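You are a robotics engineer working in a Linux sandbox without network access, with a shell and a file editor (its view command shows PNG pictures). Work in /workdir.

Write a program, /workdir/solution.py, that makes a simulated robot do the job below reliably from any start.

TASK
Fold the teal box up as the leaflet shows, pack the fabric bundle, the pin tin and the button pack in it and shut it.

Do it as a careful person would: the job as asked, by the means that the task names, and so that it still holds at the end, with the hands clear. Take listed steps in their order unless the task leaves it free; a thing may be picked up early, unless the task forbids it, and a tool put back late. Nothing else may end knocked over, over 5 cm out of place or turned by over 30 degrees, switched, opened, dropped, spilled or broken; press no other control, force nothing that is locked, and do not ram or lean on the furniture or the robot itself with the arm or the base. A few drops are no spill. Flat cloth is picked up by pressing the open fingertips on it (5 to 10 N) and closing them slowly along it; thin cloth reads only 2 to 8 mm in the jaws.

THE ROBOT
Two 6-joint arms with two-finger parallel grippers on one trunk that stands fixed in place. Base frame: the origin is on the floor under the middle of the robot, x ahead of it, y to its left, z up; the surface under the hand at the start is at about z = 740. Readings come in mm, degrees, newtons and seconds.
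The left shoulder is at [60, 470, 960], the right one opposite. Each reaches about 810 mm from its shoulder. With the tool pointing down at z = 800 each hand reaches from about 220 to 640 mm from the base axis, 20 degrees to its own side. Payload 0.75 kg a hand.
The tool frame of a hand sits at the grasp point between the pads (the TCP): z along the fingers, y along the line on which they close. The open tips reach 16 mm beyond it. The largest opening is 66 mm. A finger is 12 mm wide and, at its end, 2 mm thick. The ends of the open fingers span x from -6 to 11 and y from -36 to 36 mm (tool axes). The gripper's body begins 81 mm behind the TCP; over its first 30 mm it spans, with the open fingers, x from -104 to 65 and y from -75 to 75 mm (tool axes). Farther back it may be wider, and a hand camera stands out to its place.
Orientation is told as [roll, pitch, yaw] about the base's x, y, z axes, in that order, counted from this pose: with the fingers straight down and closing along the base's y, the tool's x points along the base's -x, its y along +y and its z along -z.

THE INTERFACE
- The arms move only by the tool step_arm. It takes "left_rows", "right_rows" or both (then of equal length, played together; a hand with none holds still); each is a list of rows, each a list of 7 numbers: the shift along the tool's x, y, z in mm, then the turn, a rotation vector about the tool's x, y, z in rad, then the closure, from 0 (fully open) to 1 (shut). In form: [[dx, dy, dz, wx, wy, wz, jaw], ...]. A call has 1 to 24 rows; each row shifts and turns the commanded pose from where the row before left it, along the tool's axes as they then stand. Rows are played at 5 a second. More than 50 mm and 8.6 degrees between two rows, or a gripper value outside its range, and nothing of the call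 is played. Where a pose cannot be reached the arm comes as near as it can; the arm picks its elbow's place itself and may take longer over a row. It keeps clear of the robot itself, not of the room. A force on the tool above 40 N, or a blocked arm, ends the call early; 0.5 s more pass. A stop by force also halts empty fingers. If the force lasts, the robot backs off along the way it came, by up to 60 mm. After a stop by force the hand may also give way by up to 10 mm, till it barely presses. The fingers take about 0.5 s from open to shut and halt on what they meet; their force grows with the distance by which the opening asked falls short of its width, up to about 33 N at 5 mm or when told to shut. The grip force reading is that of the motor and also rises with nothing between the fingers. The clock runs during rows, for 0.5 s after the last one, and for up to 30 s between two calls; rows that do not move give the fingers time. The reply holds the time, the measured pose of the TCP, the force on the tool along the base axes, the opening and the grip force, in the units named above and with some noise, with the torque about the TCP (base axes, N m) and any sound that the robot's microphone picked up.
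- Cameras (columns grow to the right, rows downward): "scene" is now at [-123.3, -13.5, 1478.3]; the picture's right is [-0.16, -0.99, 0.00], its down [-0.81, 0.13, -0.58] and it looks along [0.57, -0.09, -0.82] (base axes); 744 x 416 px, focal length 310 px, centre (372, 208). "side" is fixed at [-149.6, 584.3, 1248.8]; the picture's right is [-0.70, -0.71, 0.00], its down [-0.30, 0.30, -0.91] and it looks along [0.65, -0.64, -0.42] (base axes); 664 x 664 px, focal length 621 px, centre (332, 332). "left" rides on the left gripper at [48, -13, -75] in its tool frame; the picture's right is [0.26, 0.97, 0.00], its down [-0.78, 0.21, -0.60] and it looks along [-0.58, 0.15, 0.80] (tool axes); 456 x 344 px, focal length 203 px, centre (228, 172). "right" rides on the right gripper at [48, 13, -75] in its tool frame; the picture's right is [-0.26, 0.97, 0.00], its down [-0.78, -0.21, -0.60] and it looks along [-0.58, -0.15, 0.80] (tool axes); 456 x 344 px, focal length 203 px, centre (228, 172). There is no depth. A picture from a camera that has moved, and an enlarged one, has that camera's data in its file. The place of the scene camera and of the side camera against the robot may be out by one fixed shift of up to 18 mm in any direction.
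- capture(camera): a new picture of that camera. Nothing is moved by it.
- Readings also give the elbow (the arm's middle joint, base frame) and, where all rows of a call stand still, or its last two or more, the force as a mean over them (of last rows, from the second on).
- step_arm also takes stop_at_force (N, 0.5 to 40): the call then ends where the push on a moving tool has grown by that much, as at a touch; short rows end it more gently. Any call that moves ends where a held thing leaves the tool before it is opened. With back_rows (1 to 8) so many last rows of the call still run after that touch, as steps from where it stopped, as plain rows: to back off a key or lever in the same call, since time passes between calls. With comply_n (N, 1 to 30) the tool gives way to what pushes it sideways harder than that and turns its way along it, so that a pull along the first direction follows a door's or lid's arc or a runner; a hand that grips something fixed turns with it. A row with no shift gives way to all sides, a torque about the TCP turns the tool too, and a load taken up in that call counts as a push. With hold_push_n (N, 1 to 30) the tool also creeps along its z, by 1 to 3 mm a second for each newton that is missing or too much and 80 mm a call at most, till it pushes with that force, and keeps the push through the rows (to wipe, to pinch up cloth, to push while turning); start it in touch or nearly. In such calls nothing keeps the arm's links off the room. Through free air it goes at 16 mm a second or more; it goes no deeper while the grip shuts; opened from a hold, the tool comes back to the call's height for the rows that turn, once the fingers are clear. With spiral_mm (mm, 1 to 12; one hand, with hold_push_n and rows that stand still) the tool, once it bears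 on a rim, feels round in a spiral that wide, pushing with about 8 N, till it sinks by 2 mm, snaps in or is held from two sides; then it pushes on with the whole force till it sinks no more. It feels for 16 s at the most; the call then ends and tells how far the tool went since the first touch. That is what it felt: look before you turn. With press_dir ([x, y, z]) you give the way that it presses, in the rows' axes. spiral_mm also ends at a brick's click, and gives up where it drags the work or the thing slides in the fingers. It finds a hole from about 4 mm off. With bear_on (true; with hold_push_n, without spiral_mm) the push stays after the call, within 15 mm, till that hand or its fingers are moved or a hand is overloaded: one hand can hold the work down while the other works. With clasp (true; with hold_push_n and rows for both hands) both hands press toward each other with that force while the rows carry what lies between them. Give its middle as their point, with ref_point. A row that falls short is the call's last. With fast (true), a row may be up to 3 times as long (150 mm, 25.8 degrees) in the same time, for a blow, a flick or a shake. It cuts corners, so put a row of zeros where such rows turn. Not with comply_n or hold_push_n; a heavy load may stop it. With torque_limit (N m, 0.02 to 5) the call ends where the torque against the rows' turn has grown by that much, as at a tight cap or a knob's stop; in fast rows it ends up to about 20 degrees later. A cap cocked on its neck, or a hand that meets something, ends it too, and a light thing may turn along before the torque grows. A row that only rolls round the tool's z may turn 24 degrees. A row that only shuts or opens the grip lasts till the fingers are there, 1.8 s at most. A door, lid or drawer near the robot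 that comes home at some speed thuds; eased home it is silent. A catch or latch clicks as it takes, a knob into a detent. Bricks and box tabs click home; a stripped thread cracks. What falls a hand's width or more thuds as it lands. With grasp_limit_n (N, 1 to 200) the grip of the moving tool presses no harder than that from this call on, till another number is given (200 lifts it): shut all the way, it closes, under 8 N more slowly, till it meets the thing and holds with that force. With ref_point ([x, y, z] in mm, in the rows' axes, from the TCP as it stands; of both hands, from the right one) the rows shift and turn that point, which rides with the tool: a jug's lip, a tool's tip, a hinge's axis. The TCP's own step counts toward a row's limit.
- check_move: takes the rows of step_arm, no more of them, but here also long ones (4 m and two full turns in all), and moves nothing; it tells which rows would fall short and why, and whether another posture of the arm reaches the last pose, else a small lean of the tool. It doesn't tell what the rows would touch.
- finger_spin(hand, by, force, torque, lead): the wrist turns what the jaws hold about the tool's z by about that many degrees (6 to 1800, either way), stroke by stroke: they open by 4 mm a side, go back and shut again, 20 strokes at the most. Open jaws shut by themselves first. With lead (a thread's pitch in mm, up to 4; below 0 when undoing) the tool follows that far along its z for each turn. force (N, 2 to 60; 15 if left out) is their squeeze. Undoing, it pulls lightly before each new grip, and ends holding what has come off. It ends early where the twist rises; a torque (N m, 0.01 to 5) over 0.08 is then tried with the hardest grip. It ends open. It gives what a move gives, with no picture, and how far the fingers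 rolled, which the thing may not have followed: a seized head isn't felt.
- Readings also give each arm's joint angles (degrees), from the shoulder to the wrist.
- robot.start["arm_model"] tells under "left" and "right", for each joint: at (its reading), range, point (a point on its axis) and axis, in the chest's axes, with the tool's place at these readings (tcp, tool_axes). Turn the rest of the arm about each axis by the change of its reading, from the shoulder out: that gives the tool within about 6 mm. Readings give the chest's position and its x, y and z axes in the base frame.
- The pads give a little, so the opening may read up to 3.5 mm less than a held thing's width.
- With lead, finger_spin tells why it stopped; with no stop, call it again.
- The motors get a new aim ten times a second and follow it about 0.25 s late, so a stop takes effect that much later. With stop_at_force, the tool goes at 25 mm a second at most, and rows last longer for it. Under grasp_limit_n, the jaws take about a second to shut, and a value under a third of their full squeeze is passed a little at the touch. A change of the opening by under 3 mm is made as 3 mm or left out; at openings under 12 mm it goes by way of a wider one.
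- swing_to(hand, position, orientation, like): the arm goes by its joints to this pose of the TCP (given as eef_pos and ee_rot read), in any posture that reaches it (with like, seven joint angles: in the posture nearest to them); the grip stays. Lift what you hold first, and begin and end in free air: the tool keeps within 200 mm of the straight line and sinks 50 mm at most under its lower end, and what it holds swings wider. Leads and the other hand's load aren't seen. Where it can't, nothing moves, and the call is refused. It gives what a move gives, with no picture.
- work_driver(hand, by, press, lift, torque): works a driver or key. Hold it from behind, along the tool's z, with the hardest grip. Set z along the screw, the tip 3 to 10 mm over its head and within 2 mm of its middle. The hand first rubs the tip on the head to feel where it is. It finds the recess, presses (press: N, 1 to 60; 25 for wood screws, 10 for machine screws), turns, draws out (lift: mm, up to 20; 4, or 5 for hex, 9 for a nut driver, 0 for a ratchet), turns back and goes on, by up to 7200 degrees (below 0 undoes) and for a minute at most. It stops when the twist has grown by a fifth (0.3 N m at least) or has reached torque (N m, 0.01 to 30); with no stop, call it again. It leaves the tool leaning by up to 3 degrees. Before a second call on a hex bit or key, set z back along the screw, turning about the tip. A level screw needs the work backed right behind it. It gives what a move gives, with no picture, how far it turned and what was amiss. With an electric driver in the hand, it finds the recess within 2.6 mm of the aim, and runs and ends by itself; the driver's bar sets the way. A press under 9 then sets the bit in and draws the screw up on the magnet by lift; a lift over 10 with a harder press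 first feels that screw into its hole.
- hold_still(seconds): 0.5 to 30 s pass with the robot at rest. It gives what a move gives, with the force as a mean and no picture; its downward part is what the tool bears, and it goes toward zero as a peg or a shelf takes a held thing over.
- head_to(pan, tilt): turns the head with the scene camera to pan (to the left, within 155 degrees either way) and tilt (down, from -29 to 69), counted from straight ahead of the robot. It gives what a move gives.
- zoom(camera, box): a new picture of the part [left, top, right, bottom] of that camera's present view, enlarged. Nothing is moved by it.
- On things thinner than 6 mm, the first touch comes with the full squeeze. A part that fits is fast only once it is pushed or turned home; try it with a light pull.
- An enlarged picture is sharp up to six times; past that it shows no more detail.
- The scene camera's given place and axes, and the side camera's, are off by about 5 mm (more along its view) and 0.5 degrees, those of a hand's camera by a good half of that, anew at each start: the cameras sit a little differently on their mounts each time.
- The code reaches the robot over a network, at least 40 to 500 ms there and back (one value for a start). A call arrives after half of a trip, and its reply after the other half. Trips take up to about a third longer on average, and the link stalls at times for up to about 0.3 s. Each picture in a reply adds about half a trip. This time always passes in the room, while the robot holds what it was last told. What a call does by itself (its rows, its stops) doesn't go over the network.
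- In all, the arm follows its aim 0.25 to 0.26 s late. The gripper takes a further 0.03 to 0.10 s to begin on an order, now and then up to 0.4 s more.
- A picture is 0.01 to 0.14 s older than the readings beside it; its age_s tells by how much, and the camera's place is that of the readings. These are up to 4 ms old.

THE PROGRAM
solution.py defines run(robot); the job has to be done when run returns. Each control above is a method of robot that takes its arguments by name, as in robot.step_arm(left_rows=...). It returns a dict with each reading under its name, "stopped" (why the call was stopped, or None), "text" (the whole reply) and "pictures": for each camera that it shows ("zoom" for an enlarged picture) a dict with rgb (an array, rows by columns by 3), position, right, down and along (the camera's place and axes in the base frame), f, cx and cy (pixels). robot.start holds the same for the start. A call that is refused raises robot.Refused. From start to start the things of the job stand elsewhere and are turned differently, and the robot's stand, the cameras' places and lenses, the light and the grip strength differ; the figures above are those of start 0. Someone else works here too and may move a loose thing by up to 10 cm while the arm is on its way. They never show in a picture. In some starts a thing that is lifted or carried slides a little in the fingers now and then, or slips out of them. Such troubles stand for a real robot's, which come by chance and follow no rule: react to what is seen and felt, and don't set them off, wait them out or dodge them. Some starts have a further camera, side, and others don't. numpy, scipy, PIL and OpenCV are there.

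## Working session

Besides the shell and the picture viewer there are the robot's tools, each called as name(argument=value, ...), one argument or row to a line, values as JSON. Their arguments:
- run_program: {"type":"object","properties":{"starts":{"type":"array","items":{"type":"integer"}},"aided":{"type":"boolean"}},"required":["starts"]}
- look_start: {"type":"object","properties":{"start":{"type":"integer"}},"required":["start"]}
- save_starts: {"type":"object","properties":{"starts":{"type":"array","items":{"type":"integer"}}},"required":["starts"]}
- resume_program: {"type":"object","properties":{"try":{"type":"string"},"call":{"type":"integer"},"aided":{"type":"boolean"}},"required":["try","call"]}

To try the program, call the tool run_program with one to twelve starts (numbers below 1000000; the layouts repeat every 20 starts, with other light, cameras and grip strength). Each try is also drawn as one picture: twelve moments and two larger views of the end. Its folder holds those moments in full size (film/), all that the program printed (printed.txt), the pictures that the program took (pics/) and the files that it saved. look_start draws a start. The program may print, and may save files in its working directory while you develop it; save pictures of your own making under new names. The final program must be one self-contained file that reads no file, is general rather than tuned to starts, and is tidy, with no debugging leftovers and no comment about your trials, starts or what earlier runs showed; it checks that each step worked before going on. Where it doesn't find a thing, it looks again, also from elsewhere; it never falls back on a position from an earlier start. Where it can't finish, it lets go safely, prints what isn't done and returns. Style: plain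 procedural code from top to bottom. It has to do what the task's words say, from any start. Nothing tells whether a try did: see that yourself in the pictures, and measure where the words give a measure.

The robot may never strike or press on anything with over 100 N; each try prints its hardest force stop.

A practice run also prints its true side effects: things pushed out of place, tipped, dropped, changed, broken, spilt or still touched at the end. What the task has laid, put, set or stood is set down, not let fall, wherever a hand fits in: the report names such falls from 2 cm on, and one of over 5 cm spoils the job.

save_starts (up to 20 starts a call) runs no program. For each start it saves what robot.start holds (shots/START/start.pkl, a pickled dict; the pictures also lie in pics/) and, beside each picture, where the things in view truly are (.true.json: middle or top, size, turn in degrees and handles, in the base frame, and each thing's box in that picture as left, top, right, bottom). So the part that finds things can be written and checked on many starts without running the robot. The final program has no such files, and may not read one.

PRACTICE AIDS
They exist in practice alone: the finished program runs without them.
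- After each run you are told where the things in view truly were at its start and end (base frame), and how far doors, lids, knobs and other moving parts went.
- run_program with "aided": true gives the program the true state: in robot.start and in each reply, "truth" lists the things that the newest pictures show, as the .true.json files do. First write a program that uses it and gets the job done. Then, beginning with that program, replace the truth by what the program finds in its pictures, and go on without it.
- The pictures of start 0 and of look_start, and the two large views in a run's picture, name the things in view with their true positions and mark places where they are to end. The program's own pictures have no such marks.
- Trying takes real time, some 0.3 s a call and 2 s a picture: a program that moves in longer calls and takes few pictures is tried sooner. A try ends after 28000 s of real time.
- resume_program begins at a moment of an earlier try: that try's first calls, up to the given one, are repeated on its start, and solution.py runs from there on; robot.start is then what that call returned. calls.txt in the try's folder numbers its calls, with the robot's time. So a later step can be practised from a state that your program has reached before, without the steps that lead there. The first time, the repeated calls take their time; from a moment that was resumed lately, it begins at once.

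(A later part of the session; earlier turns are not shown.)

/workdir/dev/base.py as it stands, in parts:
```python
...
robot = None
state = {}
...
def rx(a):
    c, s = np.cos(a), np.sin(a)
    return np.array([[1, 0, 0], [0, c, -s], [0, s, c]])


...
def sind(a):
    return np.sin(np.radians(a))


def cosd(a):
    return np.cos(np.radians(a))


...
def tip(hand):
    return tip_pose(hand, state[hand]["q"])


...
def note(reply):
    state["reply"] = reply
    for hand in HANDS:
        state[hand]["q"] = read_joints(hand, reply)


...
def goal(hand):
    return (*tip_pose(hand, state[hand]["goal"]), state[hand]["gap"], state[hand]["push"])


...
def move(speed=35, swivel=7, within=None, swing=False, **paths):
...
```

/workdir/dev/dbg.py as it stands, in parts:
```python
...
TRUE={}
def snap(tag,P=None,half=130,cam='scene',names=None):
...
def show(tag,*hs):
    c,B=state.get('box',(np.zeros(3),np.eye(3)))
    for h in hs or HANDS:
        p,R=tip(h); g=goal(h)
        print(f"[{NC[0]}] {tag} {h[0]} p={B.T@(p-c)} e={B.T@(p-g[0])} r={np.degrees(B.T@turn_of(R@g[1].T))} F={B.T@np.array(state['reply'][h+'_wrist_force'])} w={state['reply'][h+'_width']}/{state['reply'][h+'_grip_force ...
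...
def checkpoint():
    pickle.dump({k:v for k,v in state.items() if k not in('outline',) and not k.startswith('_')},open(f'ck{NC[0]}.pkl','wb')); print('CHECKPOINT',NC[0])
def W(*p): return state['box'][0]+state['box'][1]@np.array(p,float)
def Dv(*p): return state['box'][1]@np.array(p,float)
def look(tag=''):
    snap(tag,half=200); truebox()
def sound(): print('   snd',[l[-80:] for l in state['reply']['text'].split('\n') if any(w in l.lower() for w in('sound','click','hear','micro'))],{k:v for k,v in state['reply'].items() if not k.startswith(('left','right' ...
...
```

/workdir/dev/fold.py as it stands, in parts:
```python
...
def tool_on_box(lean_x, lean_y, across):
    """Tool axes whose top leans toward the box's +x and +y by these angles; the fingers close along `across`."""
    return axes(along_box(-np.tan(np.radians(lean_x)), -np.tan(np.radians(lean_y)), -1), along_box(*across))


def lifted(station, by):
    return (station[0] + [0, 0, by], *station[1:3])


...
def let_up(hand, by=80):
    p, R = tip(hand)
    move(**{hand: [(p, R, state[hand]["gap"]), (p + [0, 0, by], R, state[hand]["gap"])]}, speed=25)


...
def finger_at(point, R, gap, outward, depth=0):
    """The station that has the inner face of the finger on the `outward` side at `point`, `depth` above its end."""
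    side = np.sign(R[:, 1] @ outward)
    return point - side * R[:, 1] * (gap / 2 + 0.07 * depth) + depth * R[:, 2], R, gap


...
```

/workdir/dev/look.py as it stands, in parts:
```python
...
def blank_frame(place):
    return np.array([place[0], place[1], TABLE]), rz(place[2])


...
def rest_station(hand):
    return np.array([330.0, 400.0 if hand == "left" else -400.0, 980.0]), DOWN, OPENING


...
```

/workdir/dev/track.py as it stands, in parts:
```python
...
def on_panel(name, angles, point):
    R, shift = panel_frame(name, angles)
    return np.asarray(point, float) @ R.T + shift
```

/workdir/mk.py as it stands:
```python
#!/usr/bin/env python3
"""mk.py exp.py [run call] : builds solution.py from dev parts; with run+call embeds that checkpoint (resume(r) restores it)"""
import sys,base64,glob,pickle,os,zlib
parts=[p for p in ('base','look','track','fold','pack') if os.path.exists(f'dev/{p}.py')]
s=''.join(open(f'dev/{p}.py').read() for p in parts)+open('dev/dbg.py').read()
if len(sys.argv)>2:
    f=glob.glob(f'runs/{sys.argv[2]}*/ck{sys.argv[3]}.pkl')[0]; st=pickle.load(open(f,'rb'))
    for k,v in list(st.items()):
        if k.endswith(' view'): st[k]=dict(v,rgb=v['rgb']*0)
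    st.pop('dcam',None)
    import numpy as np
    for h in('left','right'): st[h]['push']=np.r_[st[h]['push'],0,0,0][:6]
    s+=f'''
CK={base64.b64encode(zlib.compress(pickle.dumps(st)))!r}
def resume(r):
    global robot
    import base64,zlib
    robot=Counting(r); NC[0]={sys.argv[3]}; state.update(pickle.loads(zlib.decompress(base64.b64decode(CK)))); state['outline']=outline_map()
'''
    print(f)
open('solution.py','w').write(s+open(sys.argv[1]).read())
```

resume_program(
  try="037_start7",
  call=302,
  aided=true,
)

```text
start 7: the program ran to its end; ended at 599 s after 18 calls; force stops 0; side effects: kit box right side is still touched; picture: runs/038_start7/film.png
truly, at the start (base frame, mm): teal box middle [336.0, -103.0, 741.0], turned -126.0 degrees; fabric bundle middle [247.0, 299.0, 749.0], turned 159.0 degrees; teal box inside top [337.0, -104.0, 743.0], turned -126.0 degrees; pin tin middle [349.0, 299.0, 749.0], turned 171.0 degrees; button pack middle [464.0, 263.0, 749.0], turned 75.0 degrees; teal box front wall middle [245.0, -37.0, 741.0], turned to -0.0 degrees (shut 90.0, open 0.0); teal box left front ear middle [308.0, 50.0, 741.0], turned to -0.0 degrees (shut 90.0, open 0.0); teal box wall top middle [222.0, -20.0, 741.0], turned to -0.0 degrees (shut 90.0, open 0.0); teal box inner wall middle [199.0, -3.0, 741.0], turned to -0.0 degrees (shut 90.0, open 0.0); teal box left side middle [399.0, -17.0, 741.0], turned to -0.0 degrees (shut 90.0, open 0.0); teal box right front ear middle [182.0, -123.0, 741.0], turned to -0.0 degrees (shut 90.0, open 0.0); teal box right side middle [272.0, -190.0, 741.0], turned to -0.0 degrees (shut 90.0, open 0.0); teal box back wall middle [426.0, -169.0, 741.0], turned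 to -0.0 degrees (shut 90.0, open 0.0); teal box left back ear middle [489.0, -83.0, 741.0], turned to 0.0 degrees (shut 90.0, open 0.0); thread cone middle [595.0, 615.0, 771.0], turned -90.0 degrees; teal box right back ear middle [362.0, -255.0, 741.0], turned to 0.0 degrees (shut 90.0, open 0.0)
truly, at the end (base frame, mm): teal box middle [409.0, -26.0, 741.0], turned -159.0 degrees; fabric bundle middle [247.0, 299.0, 749.0], turned 159.0 degrees; teal box inside top [410.0, -28.0, 743.0], turned -159.0 degrees; pin tin middle [349.0, 299.0, 749.0], turned 171.0 degrees; button pack middle [464.0, 263.0, 749.0], turned 75.0 degrees; teal box right side middle [333.0, -55.0, 767.0], turned to 89.5 degrees (shut 90.0, open 0.0); teal box right back ear middle [391.0, -127.0, 767.0], turned to 81.8 degrees (shut 90.0, open 0.0); teal box inner wall middle [375.0, 63.0, 803.0], turned to 40.5 degrees (shut 90.0, open 0.0); teal box left front ear middle [430.0, 75.0, 770.0], turned to 82.1 degrees (shut 90.0, open 0.0); teal box wall top middle [367.0, 83.0, 785.0], turned to 52.8 degrees (shut 90.0, open 0.0); teal box front wall middle [372.0, 70.0, 762.0], turned to 51.8 degrees (shut 90.0, open 0.0); teal box back wall middle [450.0, -131.0, 741.0], turned to 0.0 degrees (shut 90.0, open 0.0); teal box left side middle [488.0, 4.0, 767.0], turned to 83.3 degrees (shut 90.0, open 0.0); teal box right front ear middle [330.0, 34.0, 767.0], turned to 87.0 degrees (shut 90.0, open 0.0); teal box left back ear middle [493.0, -87.0, 770.0], turned to 81.2 degrees (shut 90.0, open 0.0); teal box right lid wing middle [399.0, -269.0, 742.0], turned to 1.3 degrees (shut 90.0, open 0.0)
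truly, parts that move: teal box front wall turns from 90 (shut) to 0 (open) degrees: -0 at the start, -0 to 90.6 on the way, 51.8 at the end; teal box left front ear turns from 90 (shut) to 0 (open) degrees: -0 at the start, -0 to 92.1 on the way, 82.1 at the end; teal box wall top turns from 90 (shut) to 0 (open) degrees: -0 at the start, -0 to 97.2 on the way, 52.8 at the end; teal box inner wall turns from 90 (shut) to 0 (open) degrees: -0 at the start, -0 to 71.8 on the way, 40.5 at the end; teal box left side turns from 90 (shut) to 0 (open) degrees: -0 at the start, -0 to 92 on the way, 83.3 at the end; teal box right front ear turns from 90 (shut) to 0 (open) degrees: -0 at the start, -0 to 92.2 on the way, 87 at the end; teal box right side turns from 90 (shut) to 0 (open) degrees: -0 at the start, -0 to 91.1 on the way, 89.5 at the end; teal box back wall turns from 90 (shut) to 0 (open) degrees: -0 at the start, -0.1 to 0.3 on the way, 0 at the end
[304] : box [411.0, -31.0, 741.0] y-161.0 t0 LFE=92 RS=91 RBE=82 WT=70 IW=9 FW=90 LS=92 RFE=90 LBE=81 RLW=1
[305] open l p=[-70.6 -56.7  46.5] e=[-2.9 -2.5  3.7] r=[0.1 0.1 0.1] F=[ 12.1 -22.3  13.3] w=66.0/0.5
[306] : box [416.0, -35.0, 741.0] y-164.0 t0 LFE=90 RS=91 RBE=82 IW=9 WT=69 LS=92 FW=90 RFE=90 LBE=81 RLW=1
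[307] rolled l p=[-41.4 -83.4  53.2] e=[1.8 4.  6.9] r=[ 1.   0.3 -0.7] F=[-3.9  8.9  0.3] w=56.5/0.8
[308] : box [417.0, -35.0, 741.0] y-164.0 t0 WT=73 LFE=89 RS=91 RBE=82 IW=13 FW=88 RFE=90 LS=88 LBE=81 RLW=1
[309] 55 l p=[-41.8 -74.   25.1] e=[2.1 2.  0.1] r=[ 0.3  0.1 -0.2] F=[  7.  -14.3   5.9] w=28.2/1.1
[310] : box [413.0, -31.0, 742.0] y-162.0 t0 LFE=90 IW=50 WT=97 FW=88 RS=90 RBE=82 LS=90 RFE=90 LBE=81 RLW=1
[311] 80 l p=[-40.9 -79.5  24.3] e=[ 3.1  2.  -1.7] r=[ 0.2 -0.5  0.1] F=[-8.1 17.8 -6.8] w=19.0/29.5
[312] : box [412.0, -29.0, 742.0] y-161.0 t0 LFE=90 IW=67 FW=89 WT=93 RS=90 RBE=82 LS=90 RFE=90 LBE=81 RLW=1
   snd [] {}
[313] squeeze l p=[-39.6 -81.   24.5] e=[ 4.4  2.3 -1.5] r=[ 0.1 -0.7  0.2] F=[-6.5 18.6 -6. ] w=19.0/14.1
   snd [] {}
[314] : box [411.0, -28.0, 742.0] y-160.0 t0 LFE=90 IW=68 FW=89 WT=93 RS=90 RBE=82 LS=90 RFE=90 LBE=81 RLW=1
[315] down l p=[-39.2 -82.1  23.5] e=[4.8 1.2 1.5] r=[-0.1 -0.  -0.3] F=[ 2.8  5.3 21.8] w=19.0/14.1
   snd [] {}
[316] : box [411.0, -28.0, 742.0] y-160.0 t0 LFE=90 IW=68 FW=89 WT=93 RS=90 RBE=82 LS=90 RFE=90 LBE=81 RLW=1
[317] down2 l p=[-39.5 -82.3  23.5] e=[4.5 1.  1.5] r=[-0.2  0.5 -0.5] F=[ 1.5  6.7 35.5] w=18.2/32.9
   snd [] {}
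[318] : box [411.0, -28.0, 742.0] y-160.0 t0 LFE=90 IW=72 FW=89 WT=90 RS=89 RBE=82 LS=89 RFE=90 LBE=81 RLW=1
CHECKPOINT 318
[320] rel: box [409.0, -26.0, 741.0] y-159.0 t0 RS=90 RBE=82 IW=40 LFE=82 WT=53 FW=52 LS=83 RFE=87 LBE=81 RLW=1
CHECKPOINT 320
```

```bash
cd /workdir; cat > dev/e25.py <<'E'
def run(r):
    resume(r); look()
    def s(x,y,z,lx,ly,roll,gap,F=(0,0,0)):
        ac=(-cosd(roll),-sind(roll),0)
        return (*finger_at(W(x,y,z),tool_on_box(lx,ly,ac),gap,-Dv(*ac)),Dv(*F))
    F=(0,0,-1.5)
    move(left=[s(-38,-60,56,-28,-24,0,66,F),s(-38,-60,54,-24,-22,10,66,F),s(-44,-60,54,-18,-18,45,66,F),s(-44,-60,52,-8,-12,90,56,F)],speed=5); look('rolled')
    move(left=[s(-44,-57,42,-6,-10,90,44,F),s(-44,-56,34,-6,-6,90,36,F),s(-44,-56,20,-6,-2,90,34,F),s(-44,-56,6,-6,0,90,33,(0,0,-1))],speed=4); show('floor','left'); snap('',half=200)
    R=tool_on_box(-6,0,(0,-1,0))
    move(left=[s(-44,-64,6,-6,0,90,25),s(-44,-72,6,-6,0,90,17)],speed=2); show('80','left'); snap('',half=200); sound()
    move(left=[(W(-44,-83.3,6),R,0)]*4,grasp_limit_n=10); show('squeeze','left'); sound(); look('sq')
    checkpoint()
    p,Rr=tip('right')
    move(right=[(p,Rr,0),(p,Rr,30),(p,Rr,30),(p+[0,0,60],Rr,30)],grasp_limit_n=200,speed=20)
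    top=(W(66,-82,55),tool_on_box(22,16,(1,0,0)),2)
    move(right=(W(85,10,100),top[1],2),swing=True); look('off'); top=(W(66,-82,55),*top[1:])
    move(right=[lifted(top,30),lifted(top,10)],within=1); show('above','right')
    move(right=[top,(*top,Dv(0,0,-8))],speed=3); show('8N','right'); sound(); snap('',half=200)
    move(right=[(*top,Dv(0,0,-20))]*2,speed=3); show('20N','right'); sound(); snap('',half=200)
    checkpoint()
    let_up('right',60)
    move(left=[(tip('left')[0],R,0),(tip('left')[0],R,40),(W(-44,-83.3,100),R,40)],grasp_limit_n=200); snap('rel',half=200)
    checkpoint()
E
python3 mk.py dev/e25.py 037_start7 302 && python3 dev/fake.py
```

```text
runs/037_start7/ck302.pkl
calls 11
```

resume_program(
  try="037_start7",
  call=302,
  aided=true,
)

```text
start 7: the program ran to its end; ended at 619 s after 27 calls; force stops 0; side effects: none; picture: runs/039_start7/film.png
truly, at the start (base frame, mm): teal box middle [336.0, -103.0, 741.0], turned -126.0 degrees; fabric bundle middle [247.0, 299.0, 749.0], turned 159.0 degrees; teal box inside top [337.0, -104.0, 743.0], turned -126.0 degrees; pin tin middle [349.0, 299.0, 749.0], turned 171.0 degrees; button pack middle [464.0, 263.0, 749.0], turned 75.0 degrees; teal box front wall middle [245.0, -37.0, 741.0], turned to -0.0 degrees (shut 90.0, open 0.0); teal box left front ear middle [308.0, 50.0, 741.0], turned to -0.0 degrees (shut 90.0, open 0.0); teal box wall top middle [222.0, -20.0, 741.0], turned to -0.0 degrees (shut 90.0, open 0.0); teal box inner wall middle [199.0, -3.0, 741.0], turned to -0.0 degrees (shut 90.0, open 0.0); teal box left side middle [399.0, -17.0, 741.0], turned to -0.0 degrees (shut 90.0, open 0.0); teal box right front ear middle [182.0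, -123.0, 741.0], turned to -0.0 degrees (shut 90.0, open 0.0); teal box right side middle [272.0, -190.0, 741.0], turned to -0.0 degrees (shut 90.0, open 0.0); teal box back wall middle [426.0, -169.0, 741.0], turned to -0.0 degrees (shut 90.0, open 0.0); teal box left back ear middle [489.0, -83.0, 741.0], turned to 0.0 degrees (shut 90.0, open 0.0); thread cone middle [595.0, 615.0, 771.0], turned -90.0 degrees; teal box right back ear middle [362.0, -255.0, 741.0], turned to 0.0 degrees (shut 90.0, open 0.0)
truly, at the end (base frame, mm): teal box middle [410.0, -38.0, 742.0], turned -162.0 degrees; fabric bundle middle [247.0, 299.0, 749.0], turned 159.0 degrees; pin tin middle [349.0, 299.0, 749.0], turned 171.0 degrees; button pack middle [464.0, 263.0, 749.0], turned 75.0 degrees; teal box wall top middle [385.0, 41.0, 793.0], turned to 80.0 degrees (shut 90.0, open 0.0); teal box inner wall middle [386.0, 38.0, 769.0], turned to 99.1 degrees (shut 90.0, open 0.0); teal box front wall middle [384.0, 45.0, 767.0], turned to 89.5 degrees (shut 90.0, open 0.0); teal box left side middle [488.0, -13.0, 767.0], turned to 88.8 degrees (shut 90.0, open 0.0); teal box right side middle [333.0, -63.0, 767.0], turned to 91.3 degrees (shut 90.0, open 0.0); teal box left back ear middle [488.0, -105.0, 768.0], turned to 81.2 degrees (shut 90.0, open 0.0); teal box right back ear middle [387.0, -137.0, 766.0], turned to 81.7 degrees (shut 90.0, open 0.0); teal box back wall middle [444.0, -145.0, 742.0], turned to -0.1 degrees (shut 90.0, open 0.0); teal box lid middle [477.0, -247.0, 742.0], turned to 0.1 degrees (shut 90.0, open 0.0); teal box right lid wing middle [386.0, -280.0, 742.0], turned to 1.3 degrees (shut 90.0, open 0.0); teal box left lid wing middle [570.0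, -221.0, 742.0], turned to 1.2 degrees (shut 90.0, open 0.0); yellow t-shirt middle [715.0, 239.0, 768.0], its own corners (two of the hem, then the upper outer ends) [[652.0, 257.0, 742.0], [681.0, 170.0, 742.0], [711.0, 143.0, 741.0], [671.0, 321.0, 741.0]], the middle of its top edge [815.0, 218.0, 742.0], 20% lying open
truly, parts that move: teal box front wall turns from 90 (shut) to 0 (open) degrees: -0 at the start, -0 to 90.5 on the way, 89.5 at the end; teal box left front ear turns from 90 (shut) to 0 (open) degrees: -0 at the start, -0 to -0 on the way, -0 at the end; teal box wall top turns from 90 (shut) to 0 (open) degrees: -0 at the start, -0 to 97.5 on the way, 80 at the end; teal box inner wall turns from 90 (shut) to 0 (open) degrees: -0 at the start, -0 to 109 on the way, 99.1 at the end; teal box left side turns from 90 (shut) to 0 (open) degrees: -0 at the start, -0 to 91.9 on the way, 88.8 at the end; teal box right front ear turns from 90 (shut) to 0 (open) degrees: -0 at the start, -0 to 89.8 on the way, 89.6 at the end; teal box right side turns from 90 (shut) to 0 (open) degrees: -0 at the start, -0 to 91.6 on the way, 91.3 at the end; teal box back wall turns from 90 (shut) to 0 (open) degrees: -0 at the start, -0.1 to 0.4 on the way, -0.1 at the end
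[304] : box [411.0, -31.0, 741.0] y-161.0 t0 RS=91 RBE=82 WT=70 IW=9 FW=90 LS=92 LBE=81 RLW=1 LLW=1
[306] rolled: box [416.0, -34.0, 741.0] y-163.0 t0 WT=75 RS=90 RBE=82 IW=13 FW=87 RFE=90 LS=87 LBE=81 RLW=1
[307] floor l p=[-45.4 -75.2   4.5] e=[-1.4 -2.7 -1.5] r=[-0.5 -0.2  0. ] F=[ 10.1 -22.6   8.9] w=32.5/3.2
[308] : box [414.0, -31.0, 742.0] y-162.0 t0 RS=90 RBE=82 IW=56 FW=90 WT=97 LS=90 LBE=81 RLW=1 LLW=1
[310] 80 l p=[-46.3 -82.5   6.6] e=[-2.3 -2.   0.6] r=[-0.1  0.1  0.2] F=[-10.6  10.8  -6.8] w=15.5/6.3
[311] : box [415.0, -33.0, 742.0] y-162.0 t1 RS=91 RBE=82 FW=89 IW=101 WT=72 LS=89 RFE=90 LBE=81 RLW=1
   snd [] {}
[312] squeeze l p=[-45.  -83.4   8.5] e=[-1.  -0.1  2.5] r=[0.1 0.1 0.2] F=[-12.4  19.4  -0.5] w=15.0/8.8
   snd [] {}
[313] sq: box [415.0, -32.0, 744.0] y-162.0 t1 RS=92 RBE=82 FW=89 IW=101 WT=72 LS=89 RFE=90 LBE=81 RLW=1
CHECKPOINT 313
[317] off: box [412.0, -36.0, 745.0] y-162.0 t1 FW=90 IW=109 WT=71 RS=91 LS=88 RBE=82 LBE=81 RLW=1 LLW=1
[322] above r p=[ 64.5 -81.   66.4] e=[-1.5  1.   1.4] r=[0.5 0.5 0.6] F=[-2.2 -1.5  0. ] w=2.5/0.1
[323] 8N r p=[ 65.7 -81.2  58.6] e=[-0.3  0.8  3.6] r=[ 0.1 -0.2 -0.3] F=[-3.7 -2.2  7.6] w=2.0/0.0
   snd [] {}
[324] : box [411.0, -37.0, 745.0] y-163.0 t3 FW=90 IW=108 WT=72 LS=88 RS=91 LBE=81 RBE=82 LLW=1 RLW=1
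[325] 20N r p=[ 67.2 -79.5  57.6] e=[1.2 2.5 2.6] r=[ 0.4 -0.7 -0.9] F=[-9.6 -9.4 20.1] w=1.0/0.0 heard: click, click
   snd ['heard: click, click'] {'heard': 'click, click'}
[326] : box [411.0, -38.0, 746.0] y-162.0 t3 FW=90 IW=101 WT=80 LS=89 RS=91 LBE=81 RBE=82 RLW=1 LLW=1
CHECKPOINT 326
[329] rel: box [410.0, -38.0, 742.0] y-162.0 t0 WT=80 IW=99 FW=90 LS=89 RS=91 LBE=81 RBE=82 RLW=1 LLW=1
CHECKPOINT 329
```

```bash
cd /workdir
cat > dev/e26.py <<'E'
def run(r):
    resume(r); look()
    move(right=rest_station('right'),swing=True,speed=45)
    grip=np.array([81.8,20,28.]); Rl=state['box'][1].T@tool_on_box(1,-22,(-1,0,0))
    def held(box,tilt,gap=0,F=(0,0,0)):
        T=rx(np.radians(tilt)); e=np.array([0,-88,0.])
        return (box[0]+box[1]@(e+T@(grip-e)),box[1]@T@Rl,gap,np.array(F,float))
    s=held(state['box'],0,40)
    move(left=lifted(goal('left'),20)); move(left=lifted(s,55),swing=True,within=1.5)
    move(left=[s,held(state['box'],0,14)],speed=12,within=1)
    move(left=[held(state['box'],0)]*2); show('pinch','left'); look()
    new=blank_frame([400,25,np.radians(180)])
    move(left=held(new,0),speed=8,within=1.5); show('moved','left'); look('moved')
    move(left=held(new,14),speed=4,within=1.5); show('tilt','left'); snap('tilt',half=280); print(TRUE.get('teal box flap') or [k for k in TRUE])
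    def L(b,l,lam=0,x=0,n=-1.5): return W(*on_panel('lid',{'back':b,'lid':lam},(x,137.4+l,1.5+n)))
    def u(p,lean,gap=60,F=(0,0,0)): return (*finger_at(p,tool_on_box(0,lean,(0,1,0)),gap,Dv(0,1,0)),Dv(*F))
    move(right=u(W(0,375,70),48),swing=True); move(right=[u(W(0,372,10),48),u(W(0,315,10),48)],speed=12)
    move(right=u(W(0,312,50),48),speed=8); show('under','right'); snap('under',half=280)
    move(left=held(new,0,F=(0,0,-6)),speed=4); look('down')
    move(right=[u(L(b,180,lam),lean) for b,lam,lean in((15,3,48),(35,6,48),(60,8,40),(80,9,35),(91,12,30))],speed=10); show('up','right'); snap('up',half=280)
    note(robot.hold_still(seconds=6))
    move(right=[u(L(b,180,lam),lean,66) for b,lam,lean in((70,6,35),(45,4,45),(25,2,55))],speed=10); snap('rel',half=280)
    move(right=u(L(25,250,2),55,66),speed=10); look('rest')
    checkpoint()
E
python3 mk.py dev/e26.py 039_start7 329 && python3 dev/fake.py -v
```

```text
runs/039_start7/ck329.pkl
  run 851 n10 apart38 | r q4>43 reach463 plat105 dq5 body195 q=[ 14 -12 116   1  78  14]
  run 857 n1 apart327 | l q4>86 reach575 plat191 dq3 body213 q=[-46  50  47  -5  86 -60]
  run 857 n11 apart206 | l q4>49 reach572 plat71 dq7 body161 q=[-62  46  63  -3  49  14]
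  run 858 n7 apart210 | l q4>42 reach540 plat65 dq1 body106 q=[-62  51  65  -4  42  15]
  run 859 n2 apart226 | l q4>42 reach537 plat65 dq0 body106 q=[-62  51  65  -4  42  15]
  run 861 n13 apart233 | l q4>33 reach531 plat61 dq3 body106 q=[-57  38  92 -20  33  51]
  run 862 n8 apart314 | l q4>24 reach454 plat61 dq7 body108 q=[-52  32 104 -56  24  88]
  run 865 n17 apart327 | r q4>78 reach515 plat150 dq8 body101 q=[ -7  46  74  44  87 143]
  run 865 n11 apart353 | r q4>76 reach515 plat206 dq2 body41 q=[  0  49  81  48  76 139]
  run 866 n6 apart339 | r q4>77 reach494 plat207 dq1 body48 q=[  0  44  82  47  79 142]
  run 867 n7 apart291 | l q4>25 reach461 plat61 dq7 body106 q=[-57  38  92 -20  33  51]Traceback (most recent call last):
  File "/workdir/dev/fake.py", line 38, in <module>
    G['run'](Rb()); print('calls',n[0])
    ~~~~~~~~^^^^^^
  File "<string>", line 868, in run
  File "<string>", line 323, in move
  File "<string>", line 251, in lay_out
x.Trouble: the right hand can't reach [ 435. -108.  989.]
```

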